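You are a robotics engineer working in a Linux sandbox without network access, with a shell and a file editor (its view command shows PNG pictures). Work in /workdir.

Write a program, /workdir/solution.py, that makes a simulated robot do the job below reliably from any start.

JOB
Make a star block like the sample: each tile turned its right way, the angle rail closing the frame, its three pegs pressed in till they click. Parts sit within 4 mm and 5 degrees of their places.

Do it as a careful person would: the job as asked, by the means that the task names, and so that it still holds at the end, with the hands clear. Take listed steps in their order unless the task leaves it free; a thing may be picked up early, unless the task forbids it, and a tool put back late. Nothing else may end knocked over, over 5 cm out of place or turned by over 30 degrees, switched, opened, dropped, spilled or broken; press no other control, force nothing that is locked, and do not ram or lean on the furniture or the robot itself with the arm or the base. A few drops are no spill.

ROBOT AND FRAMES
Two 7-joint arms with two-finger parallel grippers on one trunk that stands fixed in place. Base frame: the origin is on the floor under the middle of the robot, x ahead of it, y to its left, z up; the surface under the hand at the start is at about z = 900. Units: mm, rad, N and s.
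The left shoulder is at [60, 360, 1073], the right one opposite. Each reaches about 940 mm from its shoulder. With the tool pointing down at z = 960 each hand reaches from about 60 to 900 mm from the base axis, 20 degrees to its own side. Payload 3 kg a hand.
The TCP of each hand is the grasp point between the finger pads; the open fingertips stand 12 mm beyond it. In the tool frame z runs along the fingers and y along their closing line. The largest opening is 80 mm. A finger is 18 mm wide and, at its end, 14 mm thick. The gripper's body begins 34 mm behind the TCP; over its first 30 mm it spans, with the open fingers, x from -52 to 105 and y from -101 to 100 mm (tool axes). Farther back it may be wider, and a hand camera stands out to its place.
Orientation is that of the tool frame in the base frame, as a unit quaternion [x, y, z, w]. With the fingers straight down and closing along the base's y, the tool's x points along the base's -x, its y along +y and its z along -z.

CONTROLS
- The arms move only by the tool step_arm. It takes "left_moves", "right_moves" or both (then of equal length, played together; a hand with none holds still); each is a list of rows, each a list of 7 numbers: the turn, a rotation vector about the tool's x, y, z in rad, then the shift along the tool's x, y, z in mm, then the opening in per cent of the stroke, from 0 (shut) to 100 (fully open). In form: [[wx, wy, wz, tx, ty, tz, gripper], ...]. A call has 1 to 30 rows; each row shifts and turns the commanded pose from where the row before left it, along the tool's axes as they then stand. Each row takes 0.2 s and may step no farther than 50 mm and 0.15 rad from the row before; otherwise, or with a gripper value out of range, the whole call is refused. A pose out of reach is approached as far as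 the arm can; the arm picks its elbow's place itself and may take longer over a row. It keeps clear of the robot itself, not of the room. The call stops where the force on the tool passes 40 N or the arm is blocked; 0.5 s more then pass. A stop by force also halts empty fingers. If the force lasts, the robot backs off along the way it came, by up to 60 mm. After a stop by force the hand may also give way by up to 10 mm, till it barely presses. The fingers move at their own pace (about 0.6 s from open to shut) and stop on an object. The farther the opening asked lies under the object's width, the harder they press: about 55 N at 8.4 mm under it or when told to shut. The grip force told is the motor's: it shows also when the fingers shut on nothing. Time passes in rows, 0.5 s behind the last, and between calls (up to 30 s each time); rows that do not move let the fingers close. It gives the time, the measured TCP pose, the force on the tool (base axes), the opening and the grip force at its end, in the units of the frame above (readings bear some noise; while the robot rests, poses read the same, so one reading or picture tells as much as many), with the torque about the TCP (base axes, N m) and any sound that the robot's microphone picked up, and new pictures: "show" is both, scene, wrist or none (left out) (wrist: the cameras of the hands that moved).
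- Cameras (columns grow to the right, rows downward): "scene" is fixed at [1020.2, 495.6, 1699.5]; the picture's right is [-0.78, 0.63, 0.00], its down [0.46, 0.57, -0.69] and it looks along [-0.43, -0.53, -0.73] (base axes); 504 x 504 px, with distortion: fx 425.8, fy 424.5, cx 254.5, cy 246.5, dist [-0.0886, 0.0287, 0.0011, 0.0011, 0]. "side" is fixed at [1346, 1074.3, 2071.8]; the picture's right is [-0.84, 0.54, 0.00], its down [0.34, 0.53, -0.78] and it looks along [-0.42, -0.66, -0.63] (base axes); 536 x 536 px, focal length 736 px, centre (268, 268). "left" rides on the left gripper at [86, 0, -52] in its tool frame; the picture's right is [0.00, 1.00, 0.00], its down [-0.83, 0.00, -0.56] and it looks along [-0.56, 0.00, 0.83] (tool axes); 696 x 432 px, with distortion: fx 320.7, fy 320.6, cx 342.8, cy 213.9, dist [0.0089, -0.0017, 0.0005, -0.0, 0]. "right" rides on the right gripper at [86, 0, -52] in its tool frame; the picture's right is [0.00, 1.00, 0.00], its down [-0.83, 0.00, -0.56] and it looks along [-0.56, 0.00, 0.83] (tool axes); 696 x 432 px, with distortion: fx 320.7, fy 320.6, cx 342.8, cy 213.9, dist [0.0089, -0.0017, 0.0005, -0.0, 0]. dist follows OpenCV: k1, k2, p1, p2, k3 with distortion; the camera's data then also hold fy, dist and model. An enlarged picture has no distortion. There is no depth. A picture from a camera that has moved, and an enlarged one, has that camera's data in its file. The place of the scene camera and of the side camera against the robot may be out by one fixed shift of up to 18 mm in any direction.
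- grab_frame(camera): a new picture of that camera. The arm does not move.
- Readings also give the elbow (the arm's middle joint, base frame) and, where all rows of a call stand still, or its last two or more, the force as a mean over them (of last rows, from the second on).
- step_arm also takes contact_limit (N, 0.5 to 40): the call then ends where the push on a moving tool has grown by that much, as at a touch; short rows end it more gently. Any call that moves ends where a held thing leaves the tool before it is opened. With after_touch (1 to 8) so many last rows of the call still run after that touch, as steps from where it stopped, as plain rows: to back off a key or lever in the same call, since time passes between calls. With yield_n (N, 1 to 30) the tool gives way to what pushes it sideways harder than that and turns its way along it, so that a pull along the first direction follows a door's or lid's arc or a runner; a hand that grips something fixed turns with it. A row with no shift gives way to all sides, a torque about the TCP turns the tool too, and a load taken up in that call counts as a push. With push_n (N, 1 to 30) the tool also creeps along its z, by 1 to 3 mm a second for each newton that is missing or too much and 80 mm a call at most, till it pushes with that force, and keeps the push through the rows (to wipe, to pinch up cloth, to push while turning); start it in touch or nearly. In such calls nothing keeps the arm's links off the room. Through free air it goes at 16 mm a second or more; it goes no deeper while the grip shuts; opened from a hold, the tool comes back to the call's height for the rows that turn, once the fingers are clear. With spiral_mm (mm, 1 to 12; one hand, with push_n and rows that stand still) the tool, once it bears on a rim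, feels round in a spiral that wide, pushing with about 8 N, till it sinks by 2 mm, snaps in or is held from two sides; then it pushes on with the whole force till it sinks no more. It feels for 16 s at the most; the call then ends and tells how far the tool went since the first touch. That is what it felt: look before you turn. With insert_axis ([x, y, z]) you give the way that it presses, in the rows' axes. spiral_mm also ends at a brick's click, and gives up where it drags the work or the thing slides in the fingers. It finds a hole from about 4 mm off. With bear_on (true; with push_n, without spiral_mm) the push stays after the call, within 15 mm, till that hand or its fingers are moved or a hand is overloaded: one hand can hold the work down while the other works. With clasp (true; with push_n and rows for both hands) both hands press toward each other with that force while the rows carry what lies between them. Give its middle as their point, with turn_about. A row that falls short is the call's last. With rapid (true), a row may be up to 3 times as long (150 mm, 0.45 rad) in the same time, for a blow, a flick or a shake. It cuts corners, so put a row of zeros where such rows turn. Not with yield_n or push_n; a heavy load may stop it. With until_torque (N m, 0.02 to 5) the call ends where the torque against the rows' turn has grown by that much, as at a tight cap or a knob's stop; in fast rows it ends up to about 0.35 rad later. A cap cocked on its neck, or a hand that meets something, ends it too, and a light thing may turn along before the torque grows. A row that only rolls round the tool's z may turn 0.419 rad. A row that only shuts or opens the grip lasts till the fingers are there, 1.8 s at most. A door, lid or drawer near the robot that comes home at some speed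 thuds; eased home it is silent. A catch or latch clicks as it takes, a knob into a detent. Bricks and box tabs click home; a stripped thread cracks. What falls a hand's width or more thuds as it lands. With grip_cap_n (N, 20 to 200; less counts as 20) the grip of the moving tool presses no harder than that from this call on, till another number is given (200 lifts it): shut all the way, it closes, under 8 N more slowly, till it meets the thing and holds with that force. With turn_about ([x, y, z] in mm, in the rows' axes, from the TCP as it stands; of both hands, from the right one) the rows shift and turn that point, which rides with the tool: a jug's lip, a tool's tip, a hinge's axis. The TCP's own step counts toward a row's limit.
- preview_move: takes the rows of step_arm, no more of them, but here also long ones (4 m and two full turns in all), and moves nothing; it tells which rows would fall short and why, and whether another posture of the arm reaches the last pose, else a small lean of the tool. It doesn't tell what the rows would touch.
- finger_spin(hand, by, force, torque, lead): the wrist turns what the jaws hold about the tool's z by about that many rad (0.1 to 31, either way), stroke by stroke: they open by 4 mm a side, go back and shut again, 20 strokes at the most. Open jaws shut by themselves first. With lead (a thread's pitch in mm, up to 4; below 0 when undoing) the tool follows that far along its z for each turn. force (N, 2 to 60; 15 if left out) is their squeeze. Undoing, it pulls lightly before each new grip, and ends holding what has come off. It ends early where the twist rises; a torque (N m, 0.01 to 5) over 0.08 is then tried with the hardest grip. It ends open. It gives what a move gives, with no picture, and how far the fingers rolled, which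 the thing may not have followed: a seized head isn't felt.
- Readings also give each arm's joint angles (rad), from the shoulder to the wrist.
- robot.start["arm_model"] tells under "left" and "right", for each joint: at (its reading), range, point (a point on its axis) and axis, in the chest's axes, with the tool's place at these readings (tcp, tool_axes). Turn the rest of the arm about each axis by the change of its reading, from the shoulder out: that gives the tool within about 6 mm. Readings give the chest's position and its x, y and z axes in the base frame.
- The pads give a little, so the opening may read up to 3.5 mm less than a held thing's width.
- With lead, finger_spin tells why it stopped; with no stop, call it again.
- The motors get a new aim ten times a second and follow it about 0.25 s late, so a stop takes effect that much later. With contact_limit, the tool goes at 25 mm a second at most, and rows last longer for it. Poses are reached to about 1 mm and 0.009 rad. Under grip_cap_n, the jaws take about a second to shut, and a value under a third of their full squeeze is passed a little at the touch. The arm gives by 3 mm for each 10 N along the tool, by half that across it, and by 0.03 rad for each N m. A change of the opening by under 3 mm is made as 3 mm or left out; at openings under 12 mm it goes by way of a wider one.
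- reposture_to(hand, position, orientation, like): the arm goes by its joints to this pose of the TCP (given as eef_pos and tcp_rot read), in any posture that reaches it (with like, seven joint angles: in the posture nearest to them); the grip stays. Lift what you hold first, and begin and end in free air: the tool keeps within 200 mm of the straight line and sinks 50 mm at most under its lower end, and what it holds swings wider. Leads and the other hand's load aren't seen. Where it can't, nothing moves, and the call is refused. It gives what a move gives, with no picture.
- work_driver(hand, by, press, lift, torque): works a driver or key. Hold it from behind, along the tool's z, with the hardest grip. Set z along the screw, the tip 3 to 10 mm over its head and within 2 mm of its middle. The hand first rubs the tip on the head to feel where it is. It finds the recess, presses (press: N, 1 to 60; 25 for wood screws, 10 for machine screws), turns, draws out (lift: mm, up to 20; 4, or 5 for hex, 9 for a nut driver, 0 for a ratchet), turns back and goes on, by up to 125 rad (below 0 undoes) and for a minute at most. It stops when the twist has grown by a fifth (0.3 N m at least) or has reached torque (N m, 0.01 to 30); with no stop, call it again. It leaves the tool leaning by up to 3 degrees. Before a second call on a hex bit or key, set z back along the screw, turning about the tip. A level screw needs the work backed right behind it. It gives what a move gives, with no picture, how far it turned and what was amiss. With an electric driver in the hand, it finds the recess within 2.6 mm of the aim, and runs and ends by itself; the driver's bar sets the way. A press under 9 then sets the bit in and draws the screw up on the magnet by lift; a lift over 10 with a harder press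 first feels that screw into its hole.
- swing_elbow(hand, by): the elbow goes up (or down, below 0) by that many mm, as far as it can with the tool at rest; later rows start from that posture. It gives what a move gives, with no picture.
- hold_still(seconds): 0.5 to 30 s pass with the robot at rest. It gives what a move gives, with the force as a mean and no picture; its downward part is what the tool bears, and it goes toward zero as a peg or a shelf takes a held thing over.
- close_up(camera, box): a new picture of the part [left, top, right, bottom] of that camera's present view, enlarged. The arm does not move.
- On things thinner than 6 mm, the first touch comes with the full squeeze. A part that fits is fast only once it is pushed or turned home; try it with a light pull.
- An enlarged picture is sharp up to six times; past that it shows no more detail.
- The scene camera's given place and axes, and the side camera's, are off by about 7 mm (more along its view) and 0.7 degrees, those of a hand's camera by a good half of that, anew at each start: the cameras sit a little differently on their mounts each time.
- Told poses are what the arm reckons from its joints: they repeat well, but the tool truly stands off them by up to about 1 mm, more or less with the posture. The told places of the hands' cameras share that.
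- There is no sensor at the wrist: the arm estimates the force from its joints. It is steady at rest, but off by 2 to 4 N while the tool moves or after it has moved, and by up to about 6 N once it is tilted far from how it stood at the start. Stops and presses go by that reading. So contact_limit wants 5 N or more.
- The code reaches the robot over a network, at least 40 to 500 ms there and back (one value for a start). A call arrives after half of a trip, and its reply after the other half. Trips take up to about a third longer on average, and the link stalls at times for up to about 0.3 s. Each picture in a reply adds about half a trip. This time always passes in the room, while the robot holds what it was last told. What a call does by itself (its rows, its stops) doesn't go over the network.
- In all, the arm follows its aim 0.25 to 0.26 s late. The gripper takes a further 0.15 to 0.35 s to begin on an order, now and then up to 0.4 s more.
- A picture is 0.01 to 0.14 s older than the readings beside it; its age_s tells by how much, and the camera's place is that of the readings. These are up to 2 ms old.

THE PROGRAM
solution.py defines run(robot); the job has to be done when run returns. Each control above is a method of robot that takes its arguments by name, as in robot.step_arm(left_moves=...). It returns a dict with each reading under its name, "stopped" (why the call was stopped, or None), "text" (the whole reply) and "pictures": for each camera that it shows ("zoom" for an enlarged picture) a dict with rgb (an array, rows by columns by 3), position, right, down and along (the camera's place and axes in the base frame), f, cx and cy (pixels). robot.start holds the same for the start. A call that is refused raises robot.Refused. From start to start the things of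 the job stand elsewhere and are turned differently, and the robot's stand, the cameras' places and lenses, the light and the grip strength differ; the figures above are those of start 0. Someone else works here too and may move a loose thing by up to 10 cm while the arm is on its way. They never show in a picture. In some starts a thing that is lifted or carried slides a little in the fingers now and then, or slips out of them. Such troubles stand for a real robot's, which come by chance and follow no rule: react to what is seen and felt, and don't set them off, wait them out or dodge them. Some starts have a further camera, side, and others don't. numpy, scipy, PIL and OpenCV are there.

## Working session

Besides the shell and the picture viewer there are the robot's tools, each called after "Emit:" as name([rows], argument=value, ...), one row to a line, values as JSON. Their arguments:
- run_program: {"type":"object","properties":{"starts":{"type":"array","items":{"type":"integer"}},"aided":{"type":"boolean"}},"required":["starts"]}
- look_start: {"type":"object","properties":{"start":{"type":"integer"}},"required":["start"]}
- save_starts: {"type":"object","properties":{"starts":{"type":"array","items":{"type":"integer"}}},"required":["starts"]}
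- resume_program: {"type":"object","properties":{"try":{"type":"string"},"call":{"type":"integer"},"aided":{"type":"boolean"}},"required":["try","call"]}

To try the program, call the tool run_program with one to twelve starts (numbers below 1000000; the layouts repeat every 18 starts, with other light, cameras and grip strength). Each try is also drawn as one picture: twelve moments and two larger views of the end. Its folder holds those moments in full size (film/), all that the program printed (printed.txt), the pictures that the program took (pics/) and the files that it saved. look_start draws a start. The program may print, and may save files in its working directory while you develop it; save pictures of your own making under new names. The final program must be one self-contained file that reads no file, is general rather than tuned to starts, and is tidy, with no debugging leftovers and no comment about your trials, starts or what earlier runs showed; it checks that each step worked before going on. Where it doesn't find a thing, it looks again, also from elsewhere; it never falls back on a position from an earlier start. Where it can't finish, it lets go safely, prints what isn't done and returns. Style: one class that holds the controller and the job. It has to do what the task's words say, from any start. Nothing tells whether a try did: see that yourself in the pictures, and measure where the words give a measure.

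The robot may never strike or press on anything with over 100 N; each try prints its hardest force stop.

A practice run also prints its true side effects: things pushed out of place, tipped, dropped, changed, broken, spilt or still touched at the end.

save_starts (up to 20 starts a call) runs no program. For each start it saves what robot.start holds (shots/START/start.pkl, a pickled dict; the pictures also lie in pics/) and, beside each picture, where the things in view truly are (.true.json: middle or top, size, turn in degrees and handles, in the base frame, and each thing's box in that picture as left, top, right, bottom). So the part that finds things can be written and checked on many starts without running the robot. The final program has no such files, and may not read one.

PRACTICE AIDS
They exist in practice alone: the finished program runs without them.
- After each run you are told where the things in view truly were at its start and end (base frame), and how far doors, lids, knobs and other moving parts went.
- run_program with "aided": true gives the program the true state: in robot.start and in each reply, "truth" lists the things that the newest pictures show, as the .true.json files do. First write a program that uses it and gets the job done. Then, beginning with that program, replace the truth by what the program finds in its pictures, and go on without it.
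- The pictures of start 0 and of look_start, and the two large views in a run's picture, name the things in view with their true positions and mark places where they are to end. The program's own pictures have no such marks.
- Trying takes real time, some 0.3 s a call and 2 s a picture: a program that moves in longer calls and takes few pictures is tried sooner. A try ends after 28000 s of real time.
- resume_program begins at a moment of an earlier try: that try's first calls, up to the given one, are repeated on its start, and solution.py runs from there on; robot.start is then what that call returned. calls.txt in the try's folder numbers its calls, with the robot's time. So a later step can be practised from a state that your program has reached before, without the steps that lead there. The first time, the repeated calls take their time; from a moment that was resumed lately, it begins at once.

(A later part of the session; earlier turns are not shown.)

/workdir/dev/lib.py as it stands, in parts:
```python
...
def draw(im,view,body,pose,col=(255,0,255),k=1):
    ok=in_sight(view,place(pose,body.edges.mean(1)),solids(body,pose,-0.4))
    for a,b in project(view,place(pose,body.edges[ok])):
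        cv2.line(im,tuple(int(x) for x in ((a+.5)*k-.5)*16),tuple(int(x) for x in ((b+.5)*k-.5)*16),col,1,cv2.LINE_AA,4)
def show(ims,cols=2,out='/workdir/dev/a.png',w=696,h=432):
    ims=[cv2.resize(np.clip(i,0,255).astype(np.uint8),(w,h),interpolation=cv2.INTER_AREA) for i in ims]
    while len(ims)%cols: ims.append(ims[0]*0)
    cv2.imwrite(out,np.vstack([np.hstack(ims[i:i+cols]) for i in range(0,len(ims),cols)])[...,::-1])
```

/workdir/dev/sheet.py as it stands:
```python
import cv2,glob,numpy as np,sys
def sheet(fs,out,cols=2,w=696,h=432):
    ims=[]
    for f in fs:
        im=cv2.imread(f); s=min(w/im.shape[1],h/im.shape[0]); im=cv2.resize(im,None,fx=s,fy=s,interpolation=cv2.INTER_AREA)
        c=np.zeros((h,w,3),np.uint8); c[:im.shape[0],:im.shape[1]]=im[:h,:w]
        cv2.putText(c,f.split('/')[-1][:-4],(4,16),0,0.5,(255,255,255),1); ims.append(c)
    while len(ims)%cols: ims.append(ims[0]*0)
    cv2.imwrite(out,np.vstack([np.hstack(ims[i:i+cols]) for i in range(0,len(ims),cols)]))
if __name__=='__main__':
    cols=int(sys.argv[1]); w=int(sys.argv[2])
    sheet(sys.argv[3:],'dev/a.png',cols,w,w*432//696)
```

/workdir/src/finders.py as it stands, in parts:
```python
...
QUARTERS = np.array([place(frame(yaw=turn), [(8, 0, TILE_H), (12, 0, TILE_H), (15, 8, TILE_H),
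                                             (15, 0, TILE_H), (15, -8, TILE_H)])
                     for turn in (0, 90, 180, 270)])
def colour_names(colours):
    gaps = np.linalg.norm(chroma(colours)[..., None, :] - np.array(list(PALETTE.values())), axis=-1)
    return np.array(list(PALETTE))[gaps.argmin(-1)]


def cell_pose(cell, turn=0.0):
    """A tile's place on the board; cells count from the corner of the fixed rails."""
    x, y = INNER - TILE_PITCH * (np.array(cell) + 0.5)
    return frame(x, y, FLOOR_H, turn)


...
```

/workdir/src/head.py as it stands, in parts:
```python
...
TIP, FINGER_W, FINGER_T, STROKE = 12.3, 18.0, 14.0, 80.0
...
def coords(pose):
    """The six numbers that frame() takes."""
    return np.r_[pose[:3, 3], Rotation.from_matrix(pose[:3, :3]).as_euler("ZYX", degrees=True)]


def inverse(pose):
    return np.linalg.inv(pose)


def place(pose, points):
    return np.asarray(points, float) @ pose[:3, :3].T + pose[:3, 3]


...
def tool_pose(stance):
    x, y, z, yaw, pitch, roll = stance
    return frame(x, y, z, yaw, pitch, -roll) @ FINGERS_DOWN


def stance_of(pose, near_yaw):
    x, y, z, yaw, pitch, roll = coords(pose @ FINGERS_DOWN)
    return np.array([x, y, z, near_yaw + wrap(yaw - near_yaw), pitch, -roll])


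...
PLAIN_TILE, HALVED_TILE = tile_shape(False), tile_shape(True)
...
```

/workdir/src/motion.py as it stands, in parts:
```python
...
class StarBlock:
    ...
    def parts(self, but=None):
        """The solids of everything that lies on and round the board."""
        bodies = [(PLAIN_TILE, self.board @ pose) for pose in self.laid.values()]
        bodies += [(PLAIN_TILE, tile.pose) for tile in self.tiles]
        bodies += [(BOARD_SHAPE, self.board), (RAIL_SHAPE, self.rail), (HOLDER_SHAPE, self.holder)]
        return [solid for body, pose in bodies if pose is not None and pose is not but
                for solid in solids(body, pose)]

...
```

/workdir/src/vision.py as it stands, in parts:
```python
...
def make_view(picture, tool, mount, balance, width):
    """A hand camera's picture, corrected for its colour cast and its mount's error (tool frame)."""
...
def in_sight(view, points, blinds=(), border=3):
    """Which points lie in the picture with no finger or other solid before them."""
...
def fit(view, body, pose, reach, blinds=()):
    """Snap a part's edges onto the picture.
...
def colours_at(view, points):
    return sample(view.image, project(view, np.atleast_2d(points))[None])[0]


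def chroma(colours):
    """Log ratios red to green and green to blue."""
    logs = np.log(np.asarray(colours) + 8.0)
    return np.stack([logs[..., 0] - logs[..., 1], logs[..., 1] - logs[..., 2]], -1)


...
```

Emit:
run_program(starts=[1,0])

```text
start 1: the program ran to its end; ended at 176 s after 88 calls; force stops 0; side effects: none; picture: runs/008_start1/film.png
truly, at the start (base frame, mm): tile board middle [665.0, -125.0, 917.0], turned -90.0 degrees; plain tile middle [465.0, -372.0, 908.0], turned -88.0 degrees; triangle tile middle [459.0, -56.0, 908.0], turned 96.0 degrees; triangle tile middle [794.0, 55.0, 911.0], turned 4.0 degrees; plain tile middle [482.0, 70.0, 908.0], turned 174.0 degrees; triangle tile middle [794.0, -346.0, 911.0], turned -90.0 degrees; triangle tile middle [646.0, 55.0, 911.0], turned 2.0 degrees; triangle tile middle [720.0, 55.0, 911.0], turned 91.0 degrees; triangle tile middle [486.0, 12.0, 908.0], turned -90.0 degrees; triangle tile middle [466.0, -127.0, 908.0], turned 0.0 degrees; triangle tile middle [572.0, -346.0, 911.0], turned -178.0 degrees; triangle tile middle [471.0, -305.0, 908.0], turned -83.0 degrees; triangle tile middle [468.0, 195.0, 908.0], turned -165.0 degrees; plain tile middle [646.0, -346.0, 911.0], turned 175.0 degrees; triangle tile middle [457.0, -195.0, 908.0], turned 172.0 degrees; triangle tile middle [720.0, -346.0, 911.0], turned -180.0 degrees
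truly, at the end (base frame, mm): tile board middle [665.0, -125.0, 917.0], turned -90.0 degrees; plain tile middle [465.0, -372.0, 908.0], turned -88.0 degrees; triangle tile middle [726.0, -104.0, 925.0], turned 90.0 degrees; triangle tile middle [794.0, 55.0, 911.0], turned 4.0 degrees; plain tile middle [482.0, 70.0, 908.0], turned 174.0 degrees; triangle tile middle [794.0, -346.0, 911.0], turned -90.0 degrees; triangle tile middle [646.0, 55.0, 911.0], turned 2.0 degrees; triangle tile middle [720.0, 55.0, 911.0], turned 91.0 degrees; triangle tile middle [486.0, 12.0, 908.0], turned -90.0 degrees; triangle tile middle [466.0, -127.0, 908.0], turned 0.0 degrees; triangle tile middle [572.0, -346.0, 911.0], turned -178.0 degrees; triangle tile middle [471.0, -305.0, 908.0], turned -83.0 degrees; triangle tile middle [468.0, 195.0, 908.0], turned -165.0 degrees; plain tile middle [646.0, -346.0, 911.0], turned 175.0 degrees; triangle tile middle [640.0, -144.0, 925.0], turned 66.0 degrees; triangle tile middle [720.0, -346.0, 911.0], turned -180.0 degrees
Not done: a tile won't go down
cpu 11

start 0: the program ran to its end; ended at 330 s after 205 calls; force stops 0; side effects: sb tile13 is still touched; picture: runs/008_start0/film.png
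truly, at the start (base frame, mm): tile board middle [765.0, -175.0, 917.0], turned -90.0 degrees; plain tile middle [557.0, -441.0, 908.0], turned -61.0 degrees; triangle tile middle [562.0, -108.0, 908.0], turned 87.0 degrees; triangle tile middle [894.0, 5.0, 911.0], turned 4.0 degrees; plain tile middle [574.0, 38.0, 908.0], turned 177.0 degrees; triangle tile middle [894.0, -396.0, 911.0], turned -90.0 degrees; triangle tile middle [746.0, 5.0, 911.0], turned 2.0 degrees; triangle tile middle [820.0, 5.0, 911.0], turned 91.0 degrees; triangle tile middle [581.0, -25.0, 908.0], turned -71.0 degrees; triangle tile middle [564.0, -174.0, 908.0], turned 15.0 degrees; triangle tile middle [672.0, -396.0, 911.0], turned -178.0 degrees; triangle tile middle [569.0, -341.0, 908.0], turned -99.0 degrees; triangle tile middle [580.0, 107.0, 908.0], turned -174.0 degrees; plain tile middle [746.0, -396.0, 911.0], turned 175.0 degrees; triangle tile middle [584.0, -240.0, 908.0], turned -167.0 degrees; triangle tile middle [820.0, -396.0, 911.0], turned -180.0 degrees
truly, at the end (base frame, mm): tile board middle [765.0, -174.0, 917.0], turned -90.0 degrees; plain tile middle [557.0, -441.0, 908.0], turned -61.0 degrees; triangle tile middle [826.0, -154.0, 925.0], turned 90.0 degrees; triangle tile middle [894.0, 5.0, 911.0], turned 4.0 degrees; plain tile middle [826.0, -235.0, 925.0], turned -180.0 degrees; triangle tile middle [894.0, -396.0, 911.0], turned -90.0 degrees; triangle tile middle [746.0, 5.0, 911.0], turned 2.0 degrees; triangle tile middle [820.0, 5.0, 911.0], turned 91.0 degrees; triangle tile middle [785.0, -113.0, 925.0], turned -90.0 degrees; triangle tile middle [786.0, -234.0, 925.0], turned 0.0 degrees; triangle tile middle [785.0, -193.0, 925.0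], turned -180.0 degrees; triangle tile middle [785.0, -153.0, 925.0], turned -90.0 degrees; triangle tile middle [745.0, -114.0, 925.0], turned -180.0 degrees; plain tile middle [746.0, -396.0, 911.0], turned 175.0 degrees; triangle tile middle [329.0, -520.0, 1241.0], turned 0.0 degrees; triangle tile middle [826.0, -194.0, 925.0], turned 180.0 degrees
Not done: a tile won't go down
cpu 11
```

```bash
cd /workdir && cut -c1-230 runs/008_start1/log.txt && echo && cut -c1-200 runs/008_start0/log.txt | tail -42
```

```text
    8 p1 c5 cal right [689.3 -137.2 1132.6 -20.0 25.0 -0.0] 1.00
   11 p2 c7 cal right [574.7 -128.0 1071.4 0.0 -15.0 0.0] 0.89
   16 p3 c9 cal right [664.1 -150.8 1113.3 90.0 10.0 0.0] 0.99
   20 p4 c11 cal right [637.2 -128.0 1132.7 180.0 25.0 0.0] 0.99
   20 p4 c11 mount right [4.0 0.8 2.1 -0.1 -0.0 0.1] [665.5 -124.3 903.5 -0.2 0.0 0.0] 0.29
   29 p6 c15 sample p0b1b2p0b3r3r2b0b2r0r1b1p0b0b3p0
   40 p7 c18 cal left [674.9 -99.1 1132.6 70.0 25.0 -0.1] 1.00
   44 p8 c20 cal left [576.2 -124.3 1071.3 -0.0 -15.0 -0.1] 0.83
   48 p9 c22 cal left [665.6 -67.7 1106.4 -90.0 -0.0 -0.0] 0.95
   52 p10 c24 cal left [638.7 -124.2 1132.7 -180.0 25.0 0.0] 1.00
   52 p10 c24 mount left [-1.3 0.5 -5.7 0.2 0.0 0.1] [665.3 -124.6 903.1 -0.2 0.0 0.0] 0.29
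   64 p11 c28 survey -60 -150 11 11 False False
   68 p12 c30 survey -90 190 13 13 False True
   72 p13 c32 survey -190 380 13 13 False True
   76 p14 c34 survey 30 130 13 13 False True
   80 p15 c36 survey 30 -190 14 14 True True
   84 p16 c38 survey -200 -150 16 15 True True
   87 p17 c40 survey -200 130 16 15 True True
   90 p18 c42 take right plain [572.7 56.4 919.3 -0.8 0.0 0.0] [-0.6 -0.8 0.0 -0.0] 0.83
   95 p18 c45   grasp 58 None 38.90 51.30
   99 p19 c48   hold 0.95 20 [0.5 0.2 -0.2 0.0 0.7 0.0]
  103 p19 c50   down None [-0.1 -0.3 0.2 -0.1 0.0 -0.2] [0.5 -0.5 0.3]
  111 p19 c55   push [726.4 -97.6 933.3 -0.2 0.0 0.0] None [0.1 0.2 0.1 0.0 0.2 0.1] [0.1 -0.8 0.0]
  115 p20 c58 board 1.00 [0.3 0.4 0.0]
  115 p20 c58   seat (0, 0) [0.9 0.4] -0.16 1.00
  122 p21 c60 take right blue [459.5 -55.1 916.3 185.7 0.0 0.0] [-0.6 -0.0 0.0 0.0] 1.00
  127 p21 c63   grasp 58 None 38.90 51.70
  131 p22 c66   hold 1.00 21 [0.1 -0.1 -0.1 0.0 0.7 0.0]
  136 p22 c68   down None [-0.4 0.1 1.6 0.1 0.2 0.0] [-5.1 -2.4 3.0]
  144 p22 c73   push [726.5 -137.5 933.3 179.8 0.0 0.0] None [0.2 0.4 0.0 -0.1 -0.1 -0.2] [0.4 -1.0 -0.1]
  152 p23 c76 board 1.00 [0.3 0.3 0.1]
  152 p23 c76   NOT SEATED 1.00 [61.1 21.1 14.0 89.6 0.0 0.0]
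  158 p24 c78 take right blue [458.2 -193.8 916.3 172.1 0.0 0.0] [0.7 1.0 0.0 0.1] 1.00
  164 p24 c81   grasp 58 None 39.00 51.10
  169 p25 c84   hold 1.00 21 [0.7 0.3 1.1 0.0 -0.1 0.0]
  172 p25 c86 STOP right stopped in row 1 (right hand): the force on the tool changed by as much as was asked; the commanded pose now lies on the row's line, as far along as the tool got [708.2 -103.9 932.5 89.8 0.0 0.0] [0.0 -4.1
left_eef_pos: [329.6, 519.9, 1249.8]
left_tcp_rot: [-0.002, 1.0, -0.001, -0.002]
left_ft_force: [-0.7, 0.3, 1.5]
left_ft_torque: [0.12, 0.04, -0.04]
left_width: 80.0
left_grip_force: 0.1
left_joint angles: [-0.281, -0.761, -0.161, 2.279, -0.112, 1.62, -0.398]
left_elbow: [-95.9, 328.9,
  172 p25 c86   down stopped in row 1 (right hand): the force on the tool changed by as much as was asked; the commanded pose now lies on the row's line, as far along as the tool got [0.0 -4.1 16.6 -0.2 -0.3 -0.0] [0.5 -0.2 1.2]
      c88 SOUND ['heard: thud']
  176 p25 c88 STOP right stopped in row 9 (right hand): the held thing left the tool; the commanded pose is now the measured one [330.0 -520.0 1250.0 0.0 0.0 0.0] [278.9 358.4 -116.9 55.5 0.2 0.1] time_s: 175.7
left_eef_pos: [330.1, 520.2, 1249.6]
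left_tcp_rot: [-0.002, 1.0, -0.001, -0.003]
left_ft_force: [1.0, 0.6, 1.1]
left_ft_torque: [0.08, 0.21, 0.09]
left_width: 80.0
left_grip_force: 0.1
left_joint angles: [-0.281, -0.761, -0.161, 2.279, -0.112, 1.62, -0.398]
left_elbow: [-95.9, 328.9, 1

  196 p27 c120   seat (1, 0) [0.4 0.1] 0.35 0.95
  198 p28 c122 take right red [568.8 -341.8 916.3 -8.6 0.0 0.0] [-1.5 0.2 0.0 -0.0] 1.00
  203 p28 c125   grasp 58 None 39.00 49.40
  207 p29 c128   hold 0.87 20 [-3.3 -0.1 4.3 -0.0 -3.2 0.0]
  210 p29 c130   down None [-0.1 0.6 1.0 0.1 -0.2 0.1] [-0.2 -1.0 0.2]
  217 p29 c135   push [785.7 -188.2 933.3 0.0 0.0 0.0] None [-0.0 0.4 -0.1 0.2 0.1 0.2] [0.9 -0.2 0.4]
  220 p30 c138 board 0.99 [-0.0 0.0 -0.0]
  220 p30 c138   seat (1, 1) [0.7 -0.3] 0.21 1.00
  226 p31 c140 take right red [672.2 -395.9 919.3 182.0 0.0 0.0] [0.1 1.4 0.0 -0.0] 0.95
  231 p31 c143   grasp 58 None 39.00 49.10
  234 p32 c146   hold 1.00 21 [-0.1 0.8 1.0 0.0 0.8 -0.0]
  238 p32 c148   down None [-0.6 0.2 0.8 -0.2 0.1 -0.2] [0.2 0.2 -0.9]
  245 p32 c153   push [785.7 -228.5 933.3 180.0 0.0 0.0] None [-0.3 0.7 -0.5 0.4 0.1 -0.0] [0.4 -1.2 -0.8]
  252 p33 c156 board 1.00 [0.2 0.1 0.0]
  252 p33 c156   seat (1, 2) [1.1 -0.1] 0.58 1.00
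  255 p34 c158 take right blue [563.3 -175.2 916.3 14.6 0.0 0.0] [0.6 0.2 0.0 0.1] 1.00
  259 p34 c161   grasp 58 None 39.00 48.90
  263 p35 c164   hold 0.83 19 [-2.3 -0.1 4.0 -0.0 -3.0 -0.0]
  266 p35 c166   down None [0.2 0.2 0.8 -0.0 0.0 0.1] [-1.2 -0.3 1.5]
  274 p35 c171   push [785.9 -268.7 933.3 0.0 0.0 0.0] None [0.3 -0.1 0.0 0.1 0.2 -0.2] [-0.5 -0.1 -1.6]
  277 p36 c174 board 0.95 [0.1 0.2 -0.0]
  277 p36 c174   seat (1, 3) [-0.6 0.0] -0.05 0.97
  281 p37 c176 take right blue [580.2 106.4 916.3 95.9 0.0 0.0] [0.5 0.4 0.0 -0.2] 1.00
  285 p37 c179   grasp 58 None 39.00 48.50
  289 p38 c182   hold 0.78 18 [-3.3 -0.1 5.4 0.0 -3.1 0.0]
  292 p38 c184   down None [-0.5 -0.4 0.5 -0.1 0.2 0.2] [-0.5 -1.7 -0.8]
  299 p38 c189   push [712.0 -113.9 933.3 90.0 0.0 0.0] None [-0.4 -0.5 0.0 -0.1 -0.1 -0.1] [0.1 0.6 -0.2]
  304 p39 c192 board 0.97 [-0.0 -0.2 0.0]
  304 p39 c192   NOT SEATED 0.91 [-20.2 60.6 14.0 -179.6 0.0 0.0]
  310 p40 c194 take right blue [584.4 -241.2 916.3 193.1 0.0 0.0] [0.0 0.1 0.0 0.0] 0.86
  314 p40 c197   grasp 58 None 39.00 48.80
  318 p41 c200   hold 0.95 20 [0.4 0.7 0.3 0.0 0.4 -0.0]
  320 p41 c202 STOP right stopped in row 1 (right hand): the force on the tool changed by as much as was asked; the commanded pose now lies on the row's line, as far along as the tool got [746.0 -132.
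left_eef_pos: [331.1, 519.4, 1251.0]
left_tcp_rot: [-0.002, 1.0, 0.0, 0.0]
left_ft_force: [-2.1, 1.3, 1.8]
left_ft_torque: [-0.24, -0.04, 0.01]
left_width: 80.0
left_grip_force: 0.0
left_joint angles: [-0.051, -0.796, -0.297, 2.272, -0.211, 1.642, -0.272]
left_elbow: [-112.1, 375.9, 13
  320 p41 c202   down stopped in row 1 (right hand): the force on the tool changed by as much as was asked; the commanded pose now lies on the row's line, as far along as the tool got [-4.0 0.1 16.6 0
```

View /workdir/runs/008_start0/film.png

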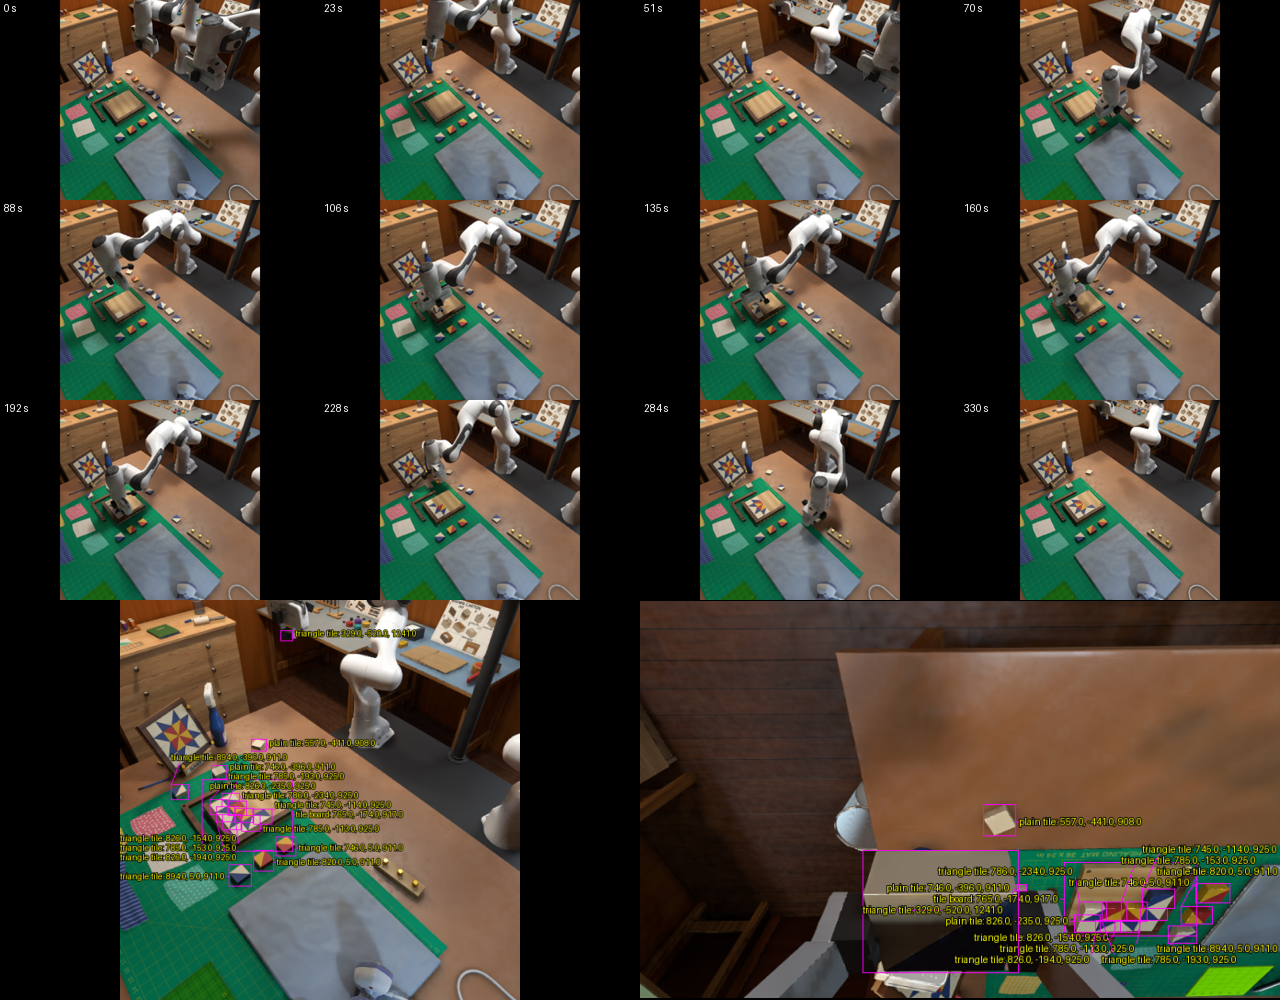

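```bash
cd /workdir && ls runs/008_start1/pics | head -8; cat >> dev/lib.py <<'EOF'
exec(open('/workdir/src/motion.py').read()+open('/workdir/src/job.py').read())
StarBlock.note=lambda self,*a: print(*a)
def load(run):
    d=glob.glob(f'/workdir/runs/{run}')[0]; out=[]
    files=[f for f in sorted(glob.glob(d+'/pics/*.png')) if not os.path.basename(f).startswith('000')]
    with open(d+'/views.pk','rb') as f:
        while True:
            try: out.append(pickle.load(f))
            except EOFError: break
    files=files[-len(out):]
    def get(k):
        p,tool,mount,bal,width,st,nc=out[k]
        v=make_view({**p,'rgb':cv2.imread(files[k])[...,::-1]},tool,mount,bal,width)
        j=StarBlock.__new__(StarBlock); j.__dict__.update(st); v.call=nc
        return v,j
    get.n=len(out)
    return get
EOF
cat > dev/t15.py <<'EOF'
exec(open('/workdir/dev/lib.py').read())
ims=[]
for run,k,cell in (('008_start1',23,(0,1)),('008_start0',39,(2,0))):
    v,j=load(run)(k); P=j.board@cell_pose(cell,j.design[cell][1]); pts=place(P,QUARTERS).reshape(-1,3)
    c=colours_at(v,pts); print(colour_names(c),chroma(c)[::5],c[::5],in_sight(v,pts,j.parts()))
    ims.append(v.image)
v,j=load('008_start0')(38); im=v.image.astype(np.uint8); ims.append(im)
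v,j=load('008_start1')(11); ims.append(v.image)
show(ims)
EOF
python3 dev/t15.py
```

```text
000_left.json
000_left.png
000_right.json
000_right.png
000_scene.json
000_scene.png
000_side.json
000_side.png
['blue' 'blue' 'blue' 'blue' 'blue' 'blue' 'blue' 'blue' 'blue' 'blue' 'wood' 'wood' 'wood' 'wood' 'wood' 'wood' 'wood' 'wood' 'wood' 'wood'] [[-0.14 -0.31]
 [-0.14 -0.31]
 [ 0.19  0.33]
 [ 0.2   0.33]] [[ 36.32  43.06  61.68]
 [ 38.28  45.47  64.74]
 [173.82 141.91  99.87]
 [171.46 138.88  98.07]] [ True  True  True  True  True  True  True  True  True  True  True  True  True  True  True  True  True  True  True  True]
['blue' 'blue' 'blue' 'blue' 'blue' 'blue' 'blue' 'blue' 'blue' 'blue' 'cream' 'cream' 'cream' 'cream' 'cream' 'wood' 'wood' 'brown' 'brown' 'cream'] [[ 0.22 -0.45]
 [-0.46 -0.65]
 [-0.03  0.09]
 [ 0.24  0.33]] [[  6.76   3.89  10.65]
 [ 14.31  27.21  59.52]
 [115.93 119.56 108.57]
 [ 43.98  32.79  21.24]] [ True  True  True  True  True  True  True  True  True  True  True  True  True  True  True  True  True  True  True  True]
```

View /workdir/dev/a.png

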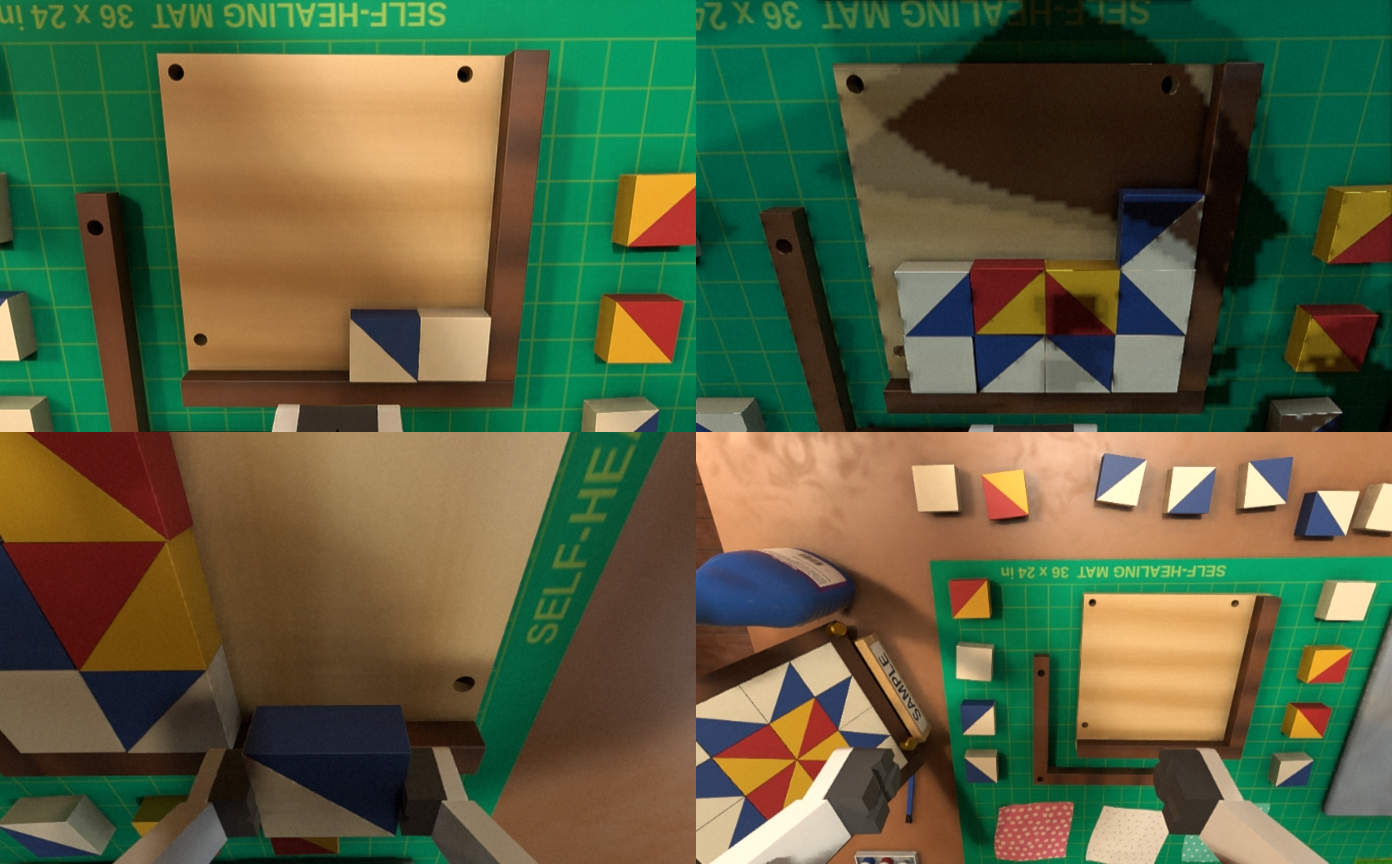

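```bash
cd /workdir && cat > dev/t15.py <<'EOF'
exec(open('/workdir/dev/lib.py').read())
for run in ('008_start1','008_start0'):
    g=load(run); out=[]
    for k in (1,2,3,4,11,12,14,15,20,23):
        v,j=g(k); bal=j.arms['right'].balance
        pts=place(j.board,[(x,y,14) for x in range(-70,20,10) for y in range(-70,70,10)])
        out.append(np.median(chroma(colours_at(v,pts)/bal),0))
    print(run,bal,np.array(out).T)
ims=[]; g=load('008_start0')
for k in (29,32,35,38):
    v,j=g(k); P=v.tool@inverse(tool_pose([0,0,4+TIP,0,0,0])); f=fit(v,PLAIN_TILE,P,[8,1.5,7,0,12,0]); print(coords(inverse(P)@f.pose),f.quality, stance_of(v.tool,0))
    im=cv2.resize(v.image,None,fx=2,fy=2).clip(0,255).astype(np.uint8); draw(im,v,PLAIN_TILE,P,(0,255,0),2); draw(im,v,PLAIN_TILE,f.pose,k=2); ims.append(im[480:864,380:1000])
show(ims,2,w=620,h=384)
EOF
python3 dev/t15.py; grep -E "hold|down|mount" runs/008_start0/log.txt | cut -c1-130 | head -14
```

```text
008_start1 [1.07 1.   0.91] [[0.19 0.22 0.24 0.28 0.2  0.21 0.26 0.2  0.21 0.23]
 [0.32 0.41 0.41 0.42 0.36 0.38 0.41 0.35 0.36 0.39]]
008_start0 [0.94 1.   1.01] [[0.33 0.43 0.3  0.34 0.29 0.28 0.25 0.31 0.22 0.31]
 [0.45 0.42 0.42 0.46 0.45 0.45 0.34 0.45 0.34 0.43]]
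[-3.33 -0.11  4.28 -0.   -3.24  0.  ] 0.8695652173913043 [ 785.5  -172.6   963.7     0.11   -0.23    0.11]
[-0.06  0.77  1.02  0.    0.84 -0.  ] 1.0 [ 785.8  -213.6   964.    179.77    0.12   -0.23]
[-2.28 -0.15  3.98 -0.   -2.96 -0.  ] 0.8260869565217391 [ 786.   -254.3   963.4    -0.     -0.46   -0.23]
[-3.3  -0.08  5.4   0.   -3.15  0.  ] 0.782608695652174 [ 726.6  -114.2   964.     89.84    0.24    0.24]
   17 p4 c11 mount right [4.4 1.1 3.9 0.1 0.0 -0.1] [765.0 -175.9 902.9 -0.1 0.0 0.0] 0.43
   44 p10 c24 mount left [0.4 0.5 -7.4 0.0 -0.2 -0.2] [764.4 -174.3 902.6 -0.1 0.0 0.0] 0.46
   72 p14 c38   hold 0.83 19 [-3.2 -0.2 6.2 -0.0 -4.5 0.0]
   76 p14 c40   down None [0.5 -1.0 1.4 0.0 0.1 0.1] [-0.4 -3.5 0.6]
  100 p17 c56   hold 0.95 21 [0.3 1.1 0.8 -0.0 0.2 0.0]
  104 p17 c58   down None [0.6 -0.2 0.9 0.2 -0.2 0.1] [-0.8 -0.2 -0.2]
  128 p20 c74   hold 0.78 18 [-1.9 -0.1 4.7 -0.0 -4.4 0.0]
  131 p20 c76   down None [0.1 -0.4 0.0 0.2 0.2 -0.0] [0.0 -0.5 1.2]
  155 p23 c92   hold 0.83 19 [-2.6 -0.5 6.0 0.0 -4.1 -0.0]
  159 p23 c94   down None [-0.0 -0.1 0.3 0.3 0.1 -0.1] [-1.2 -0.9 0.0]
  182 p26 c110   hold 1.00 21 [0.0 0.7 0.4 0.0 0.2 -0.0]
  185 p26 c112   down None [-0.3 -0.3 0.8 0.2 -0.0 -0.2] [-0.6 -1.6 3.5]
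  207 p29 c128   hold 0.87 20 [-3.3 -0.1 4.3 -0.0 -3.2 0.0]
  210 p29 c130   down None [-0.1 0.6 1.0 0.1 -0.2 0.1] [-0.2 -1.0 0.2]
```

View /workdir/dev/a.png

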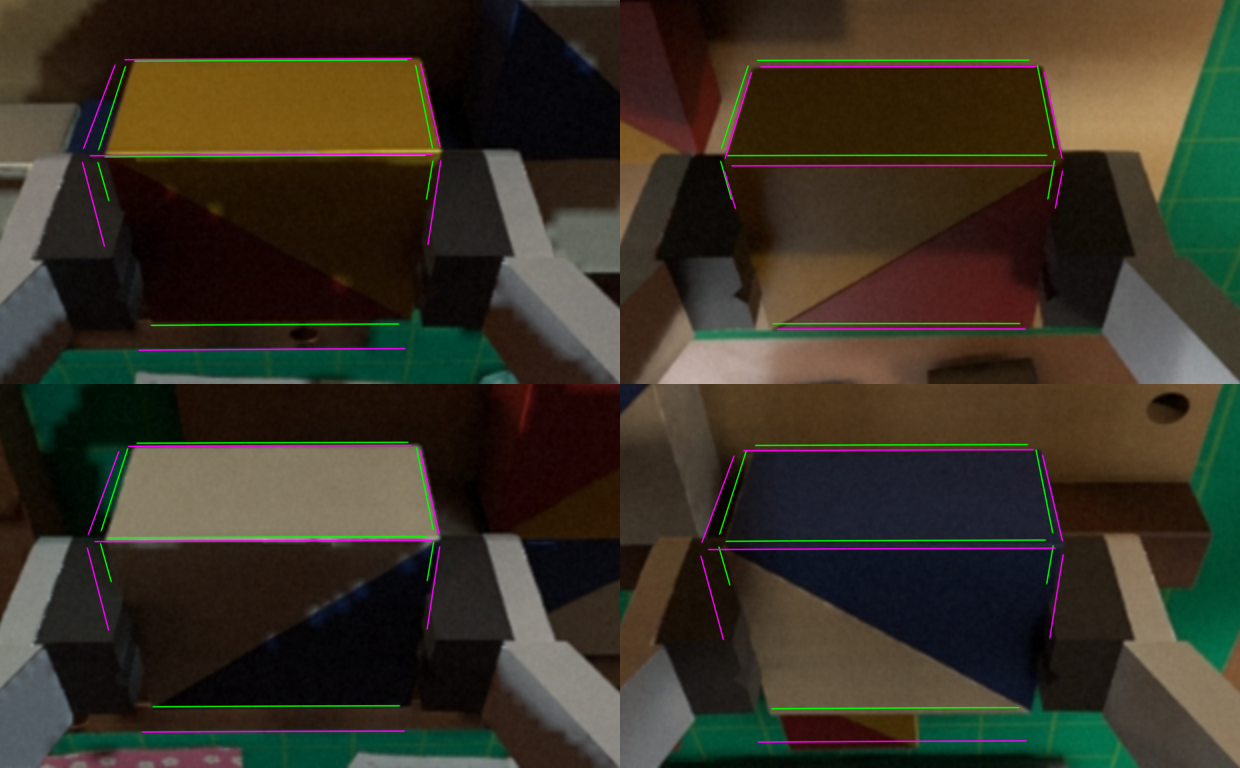

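```bash
cd /workdir
python3 dev/sheet.py 2 696 runs/004_start2/pics/079_zoom.png runs/004_start2/pics/082_zoom.png runs/005_start2/pics/131_left.png runs/005_start2/pics/132_zoom.png runs/005_start2/pics/138_zoom.png runs/005_start2/pics/123_left.png
```

```text
(no output)
```

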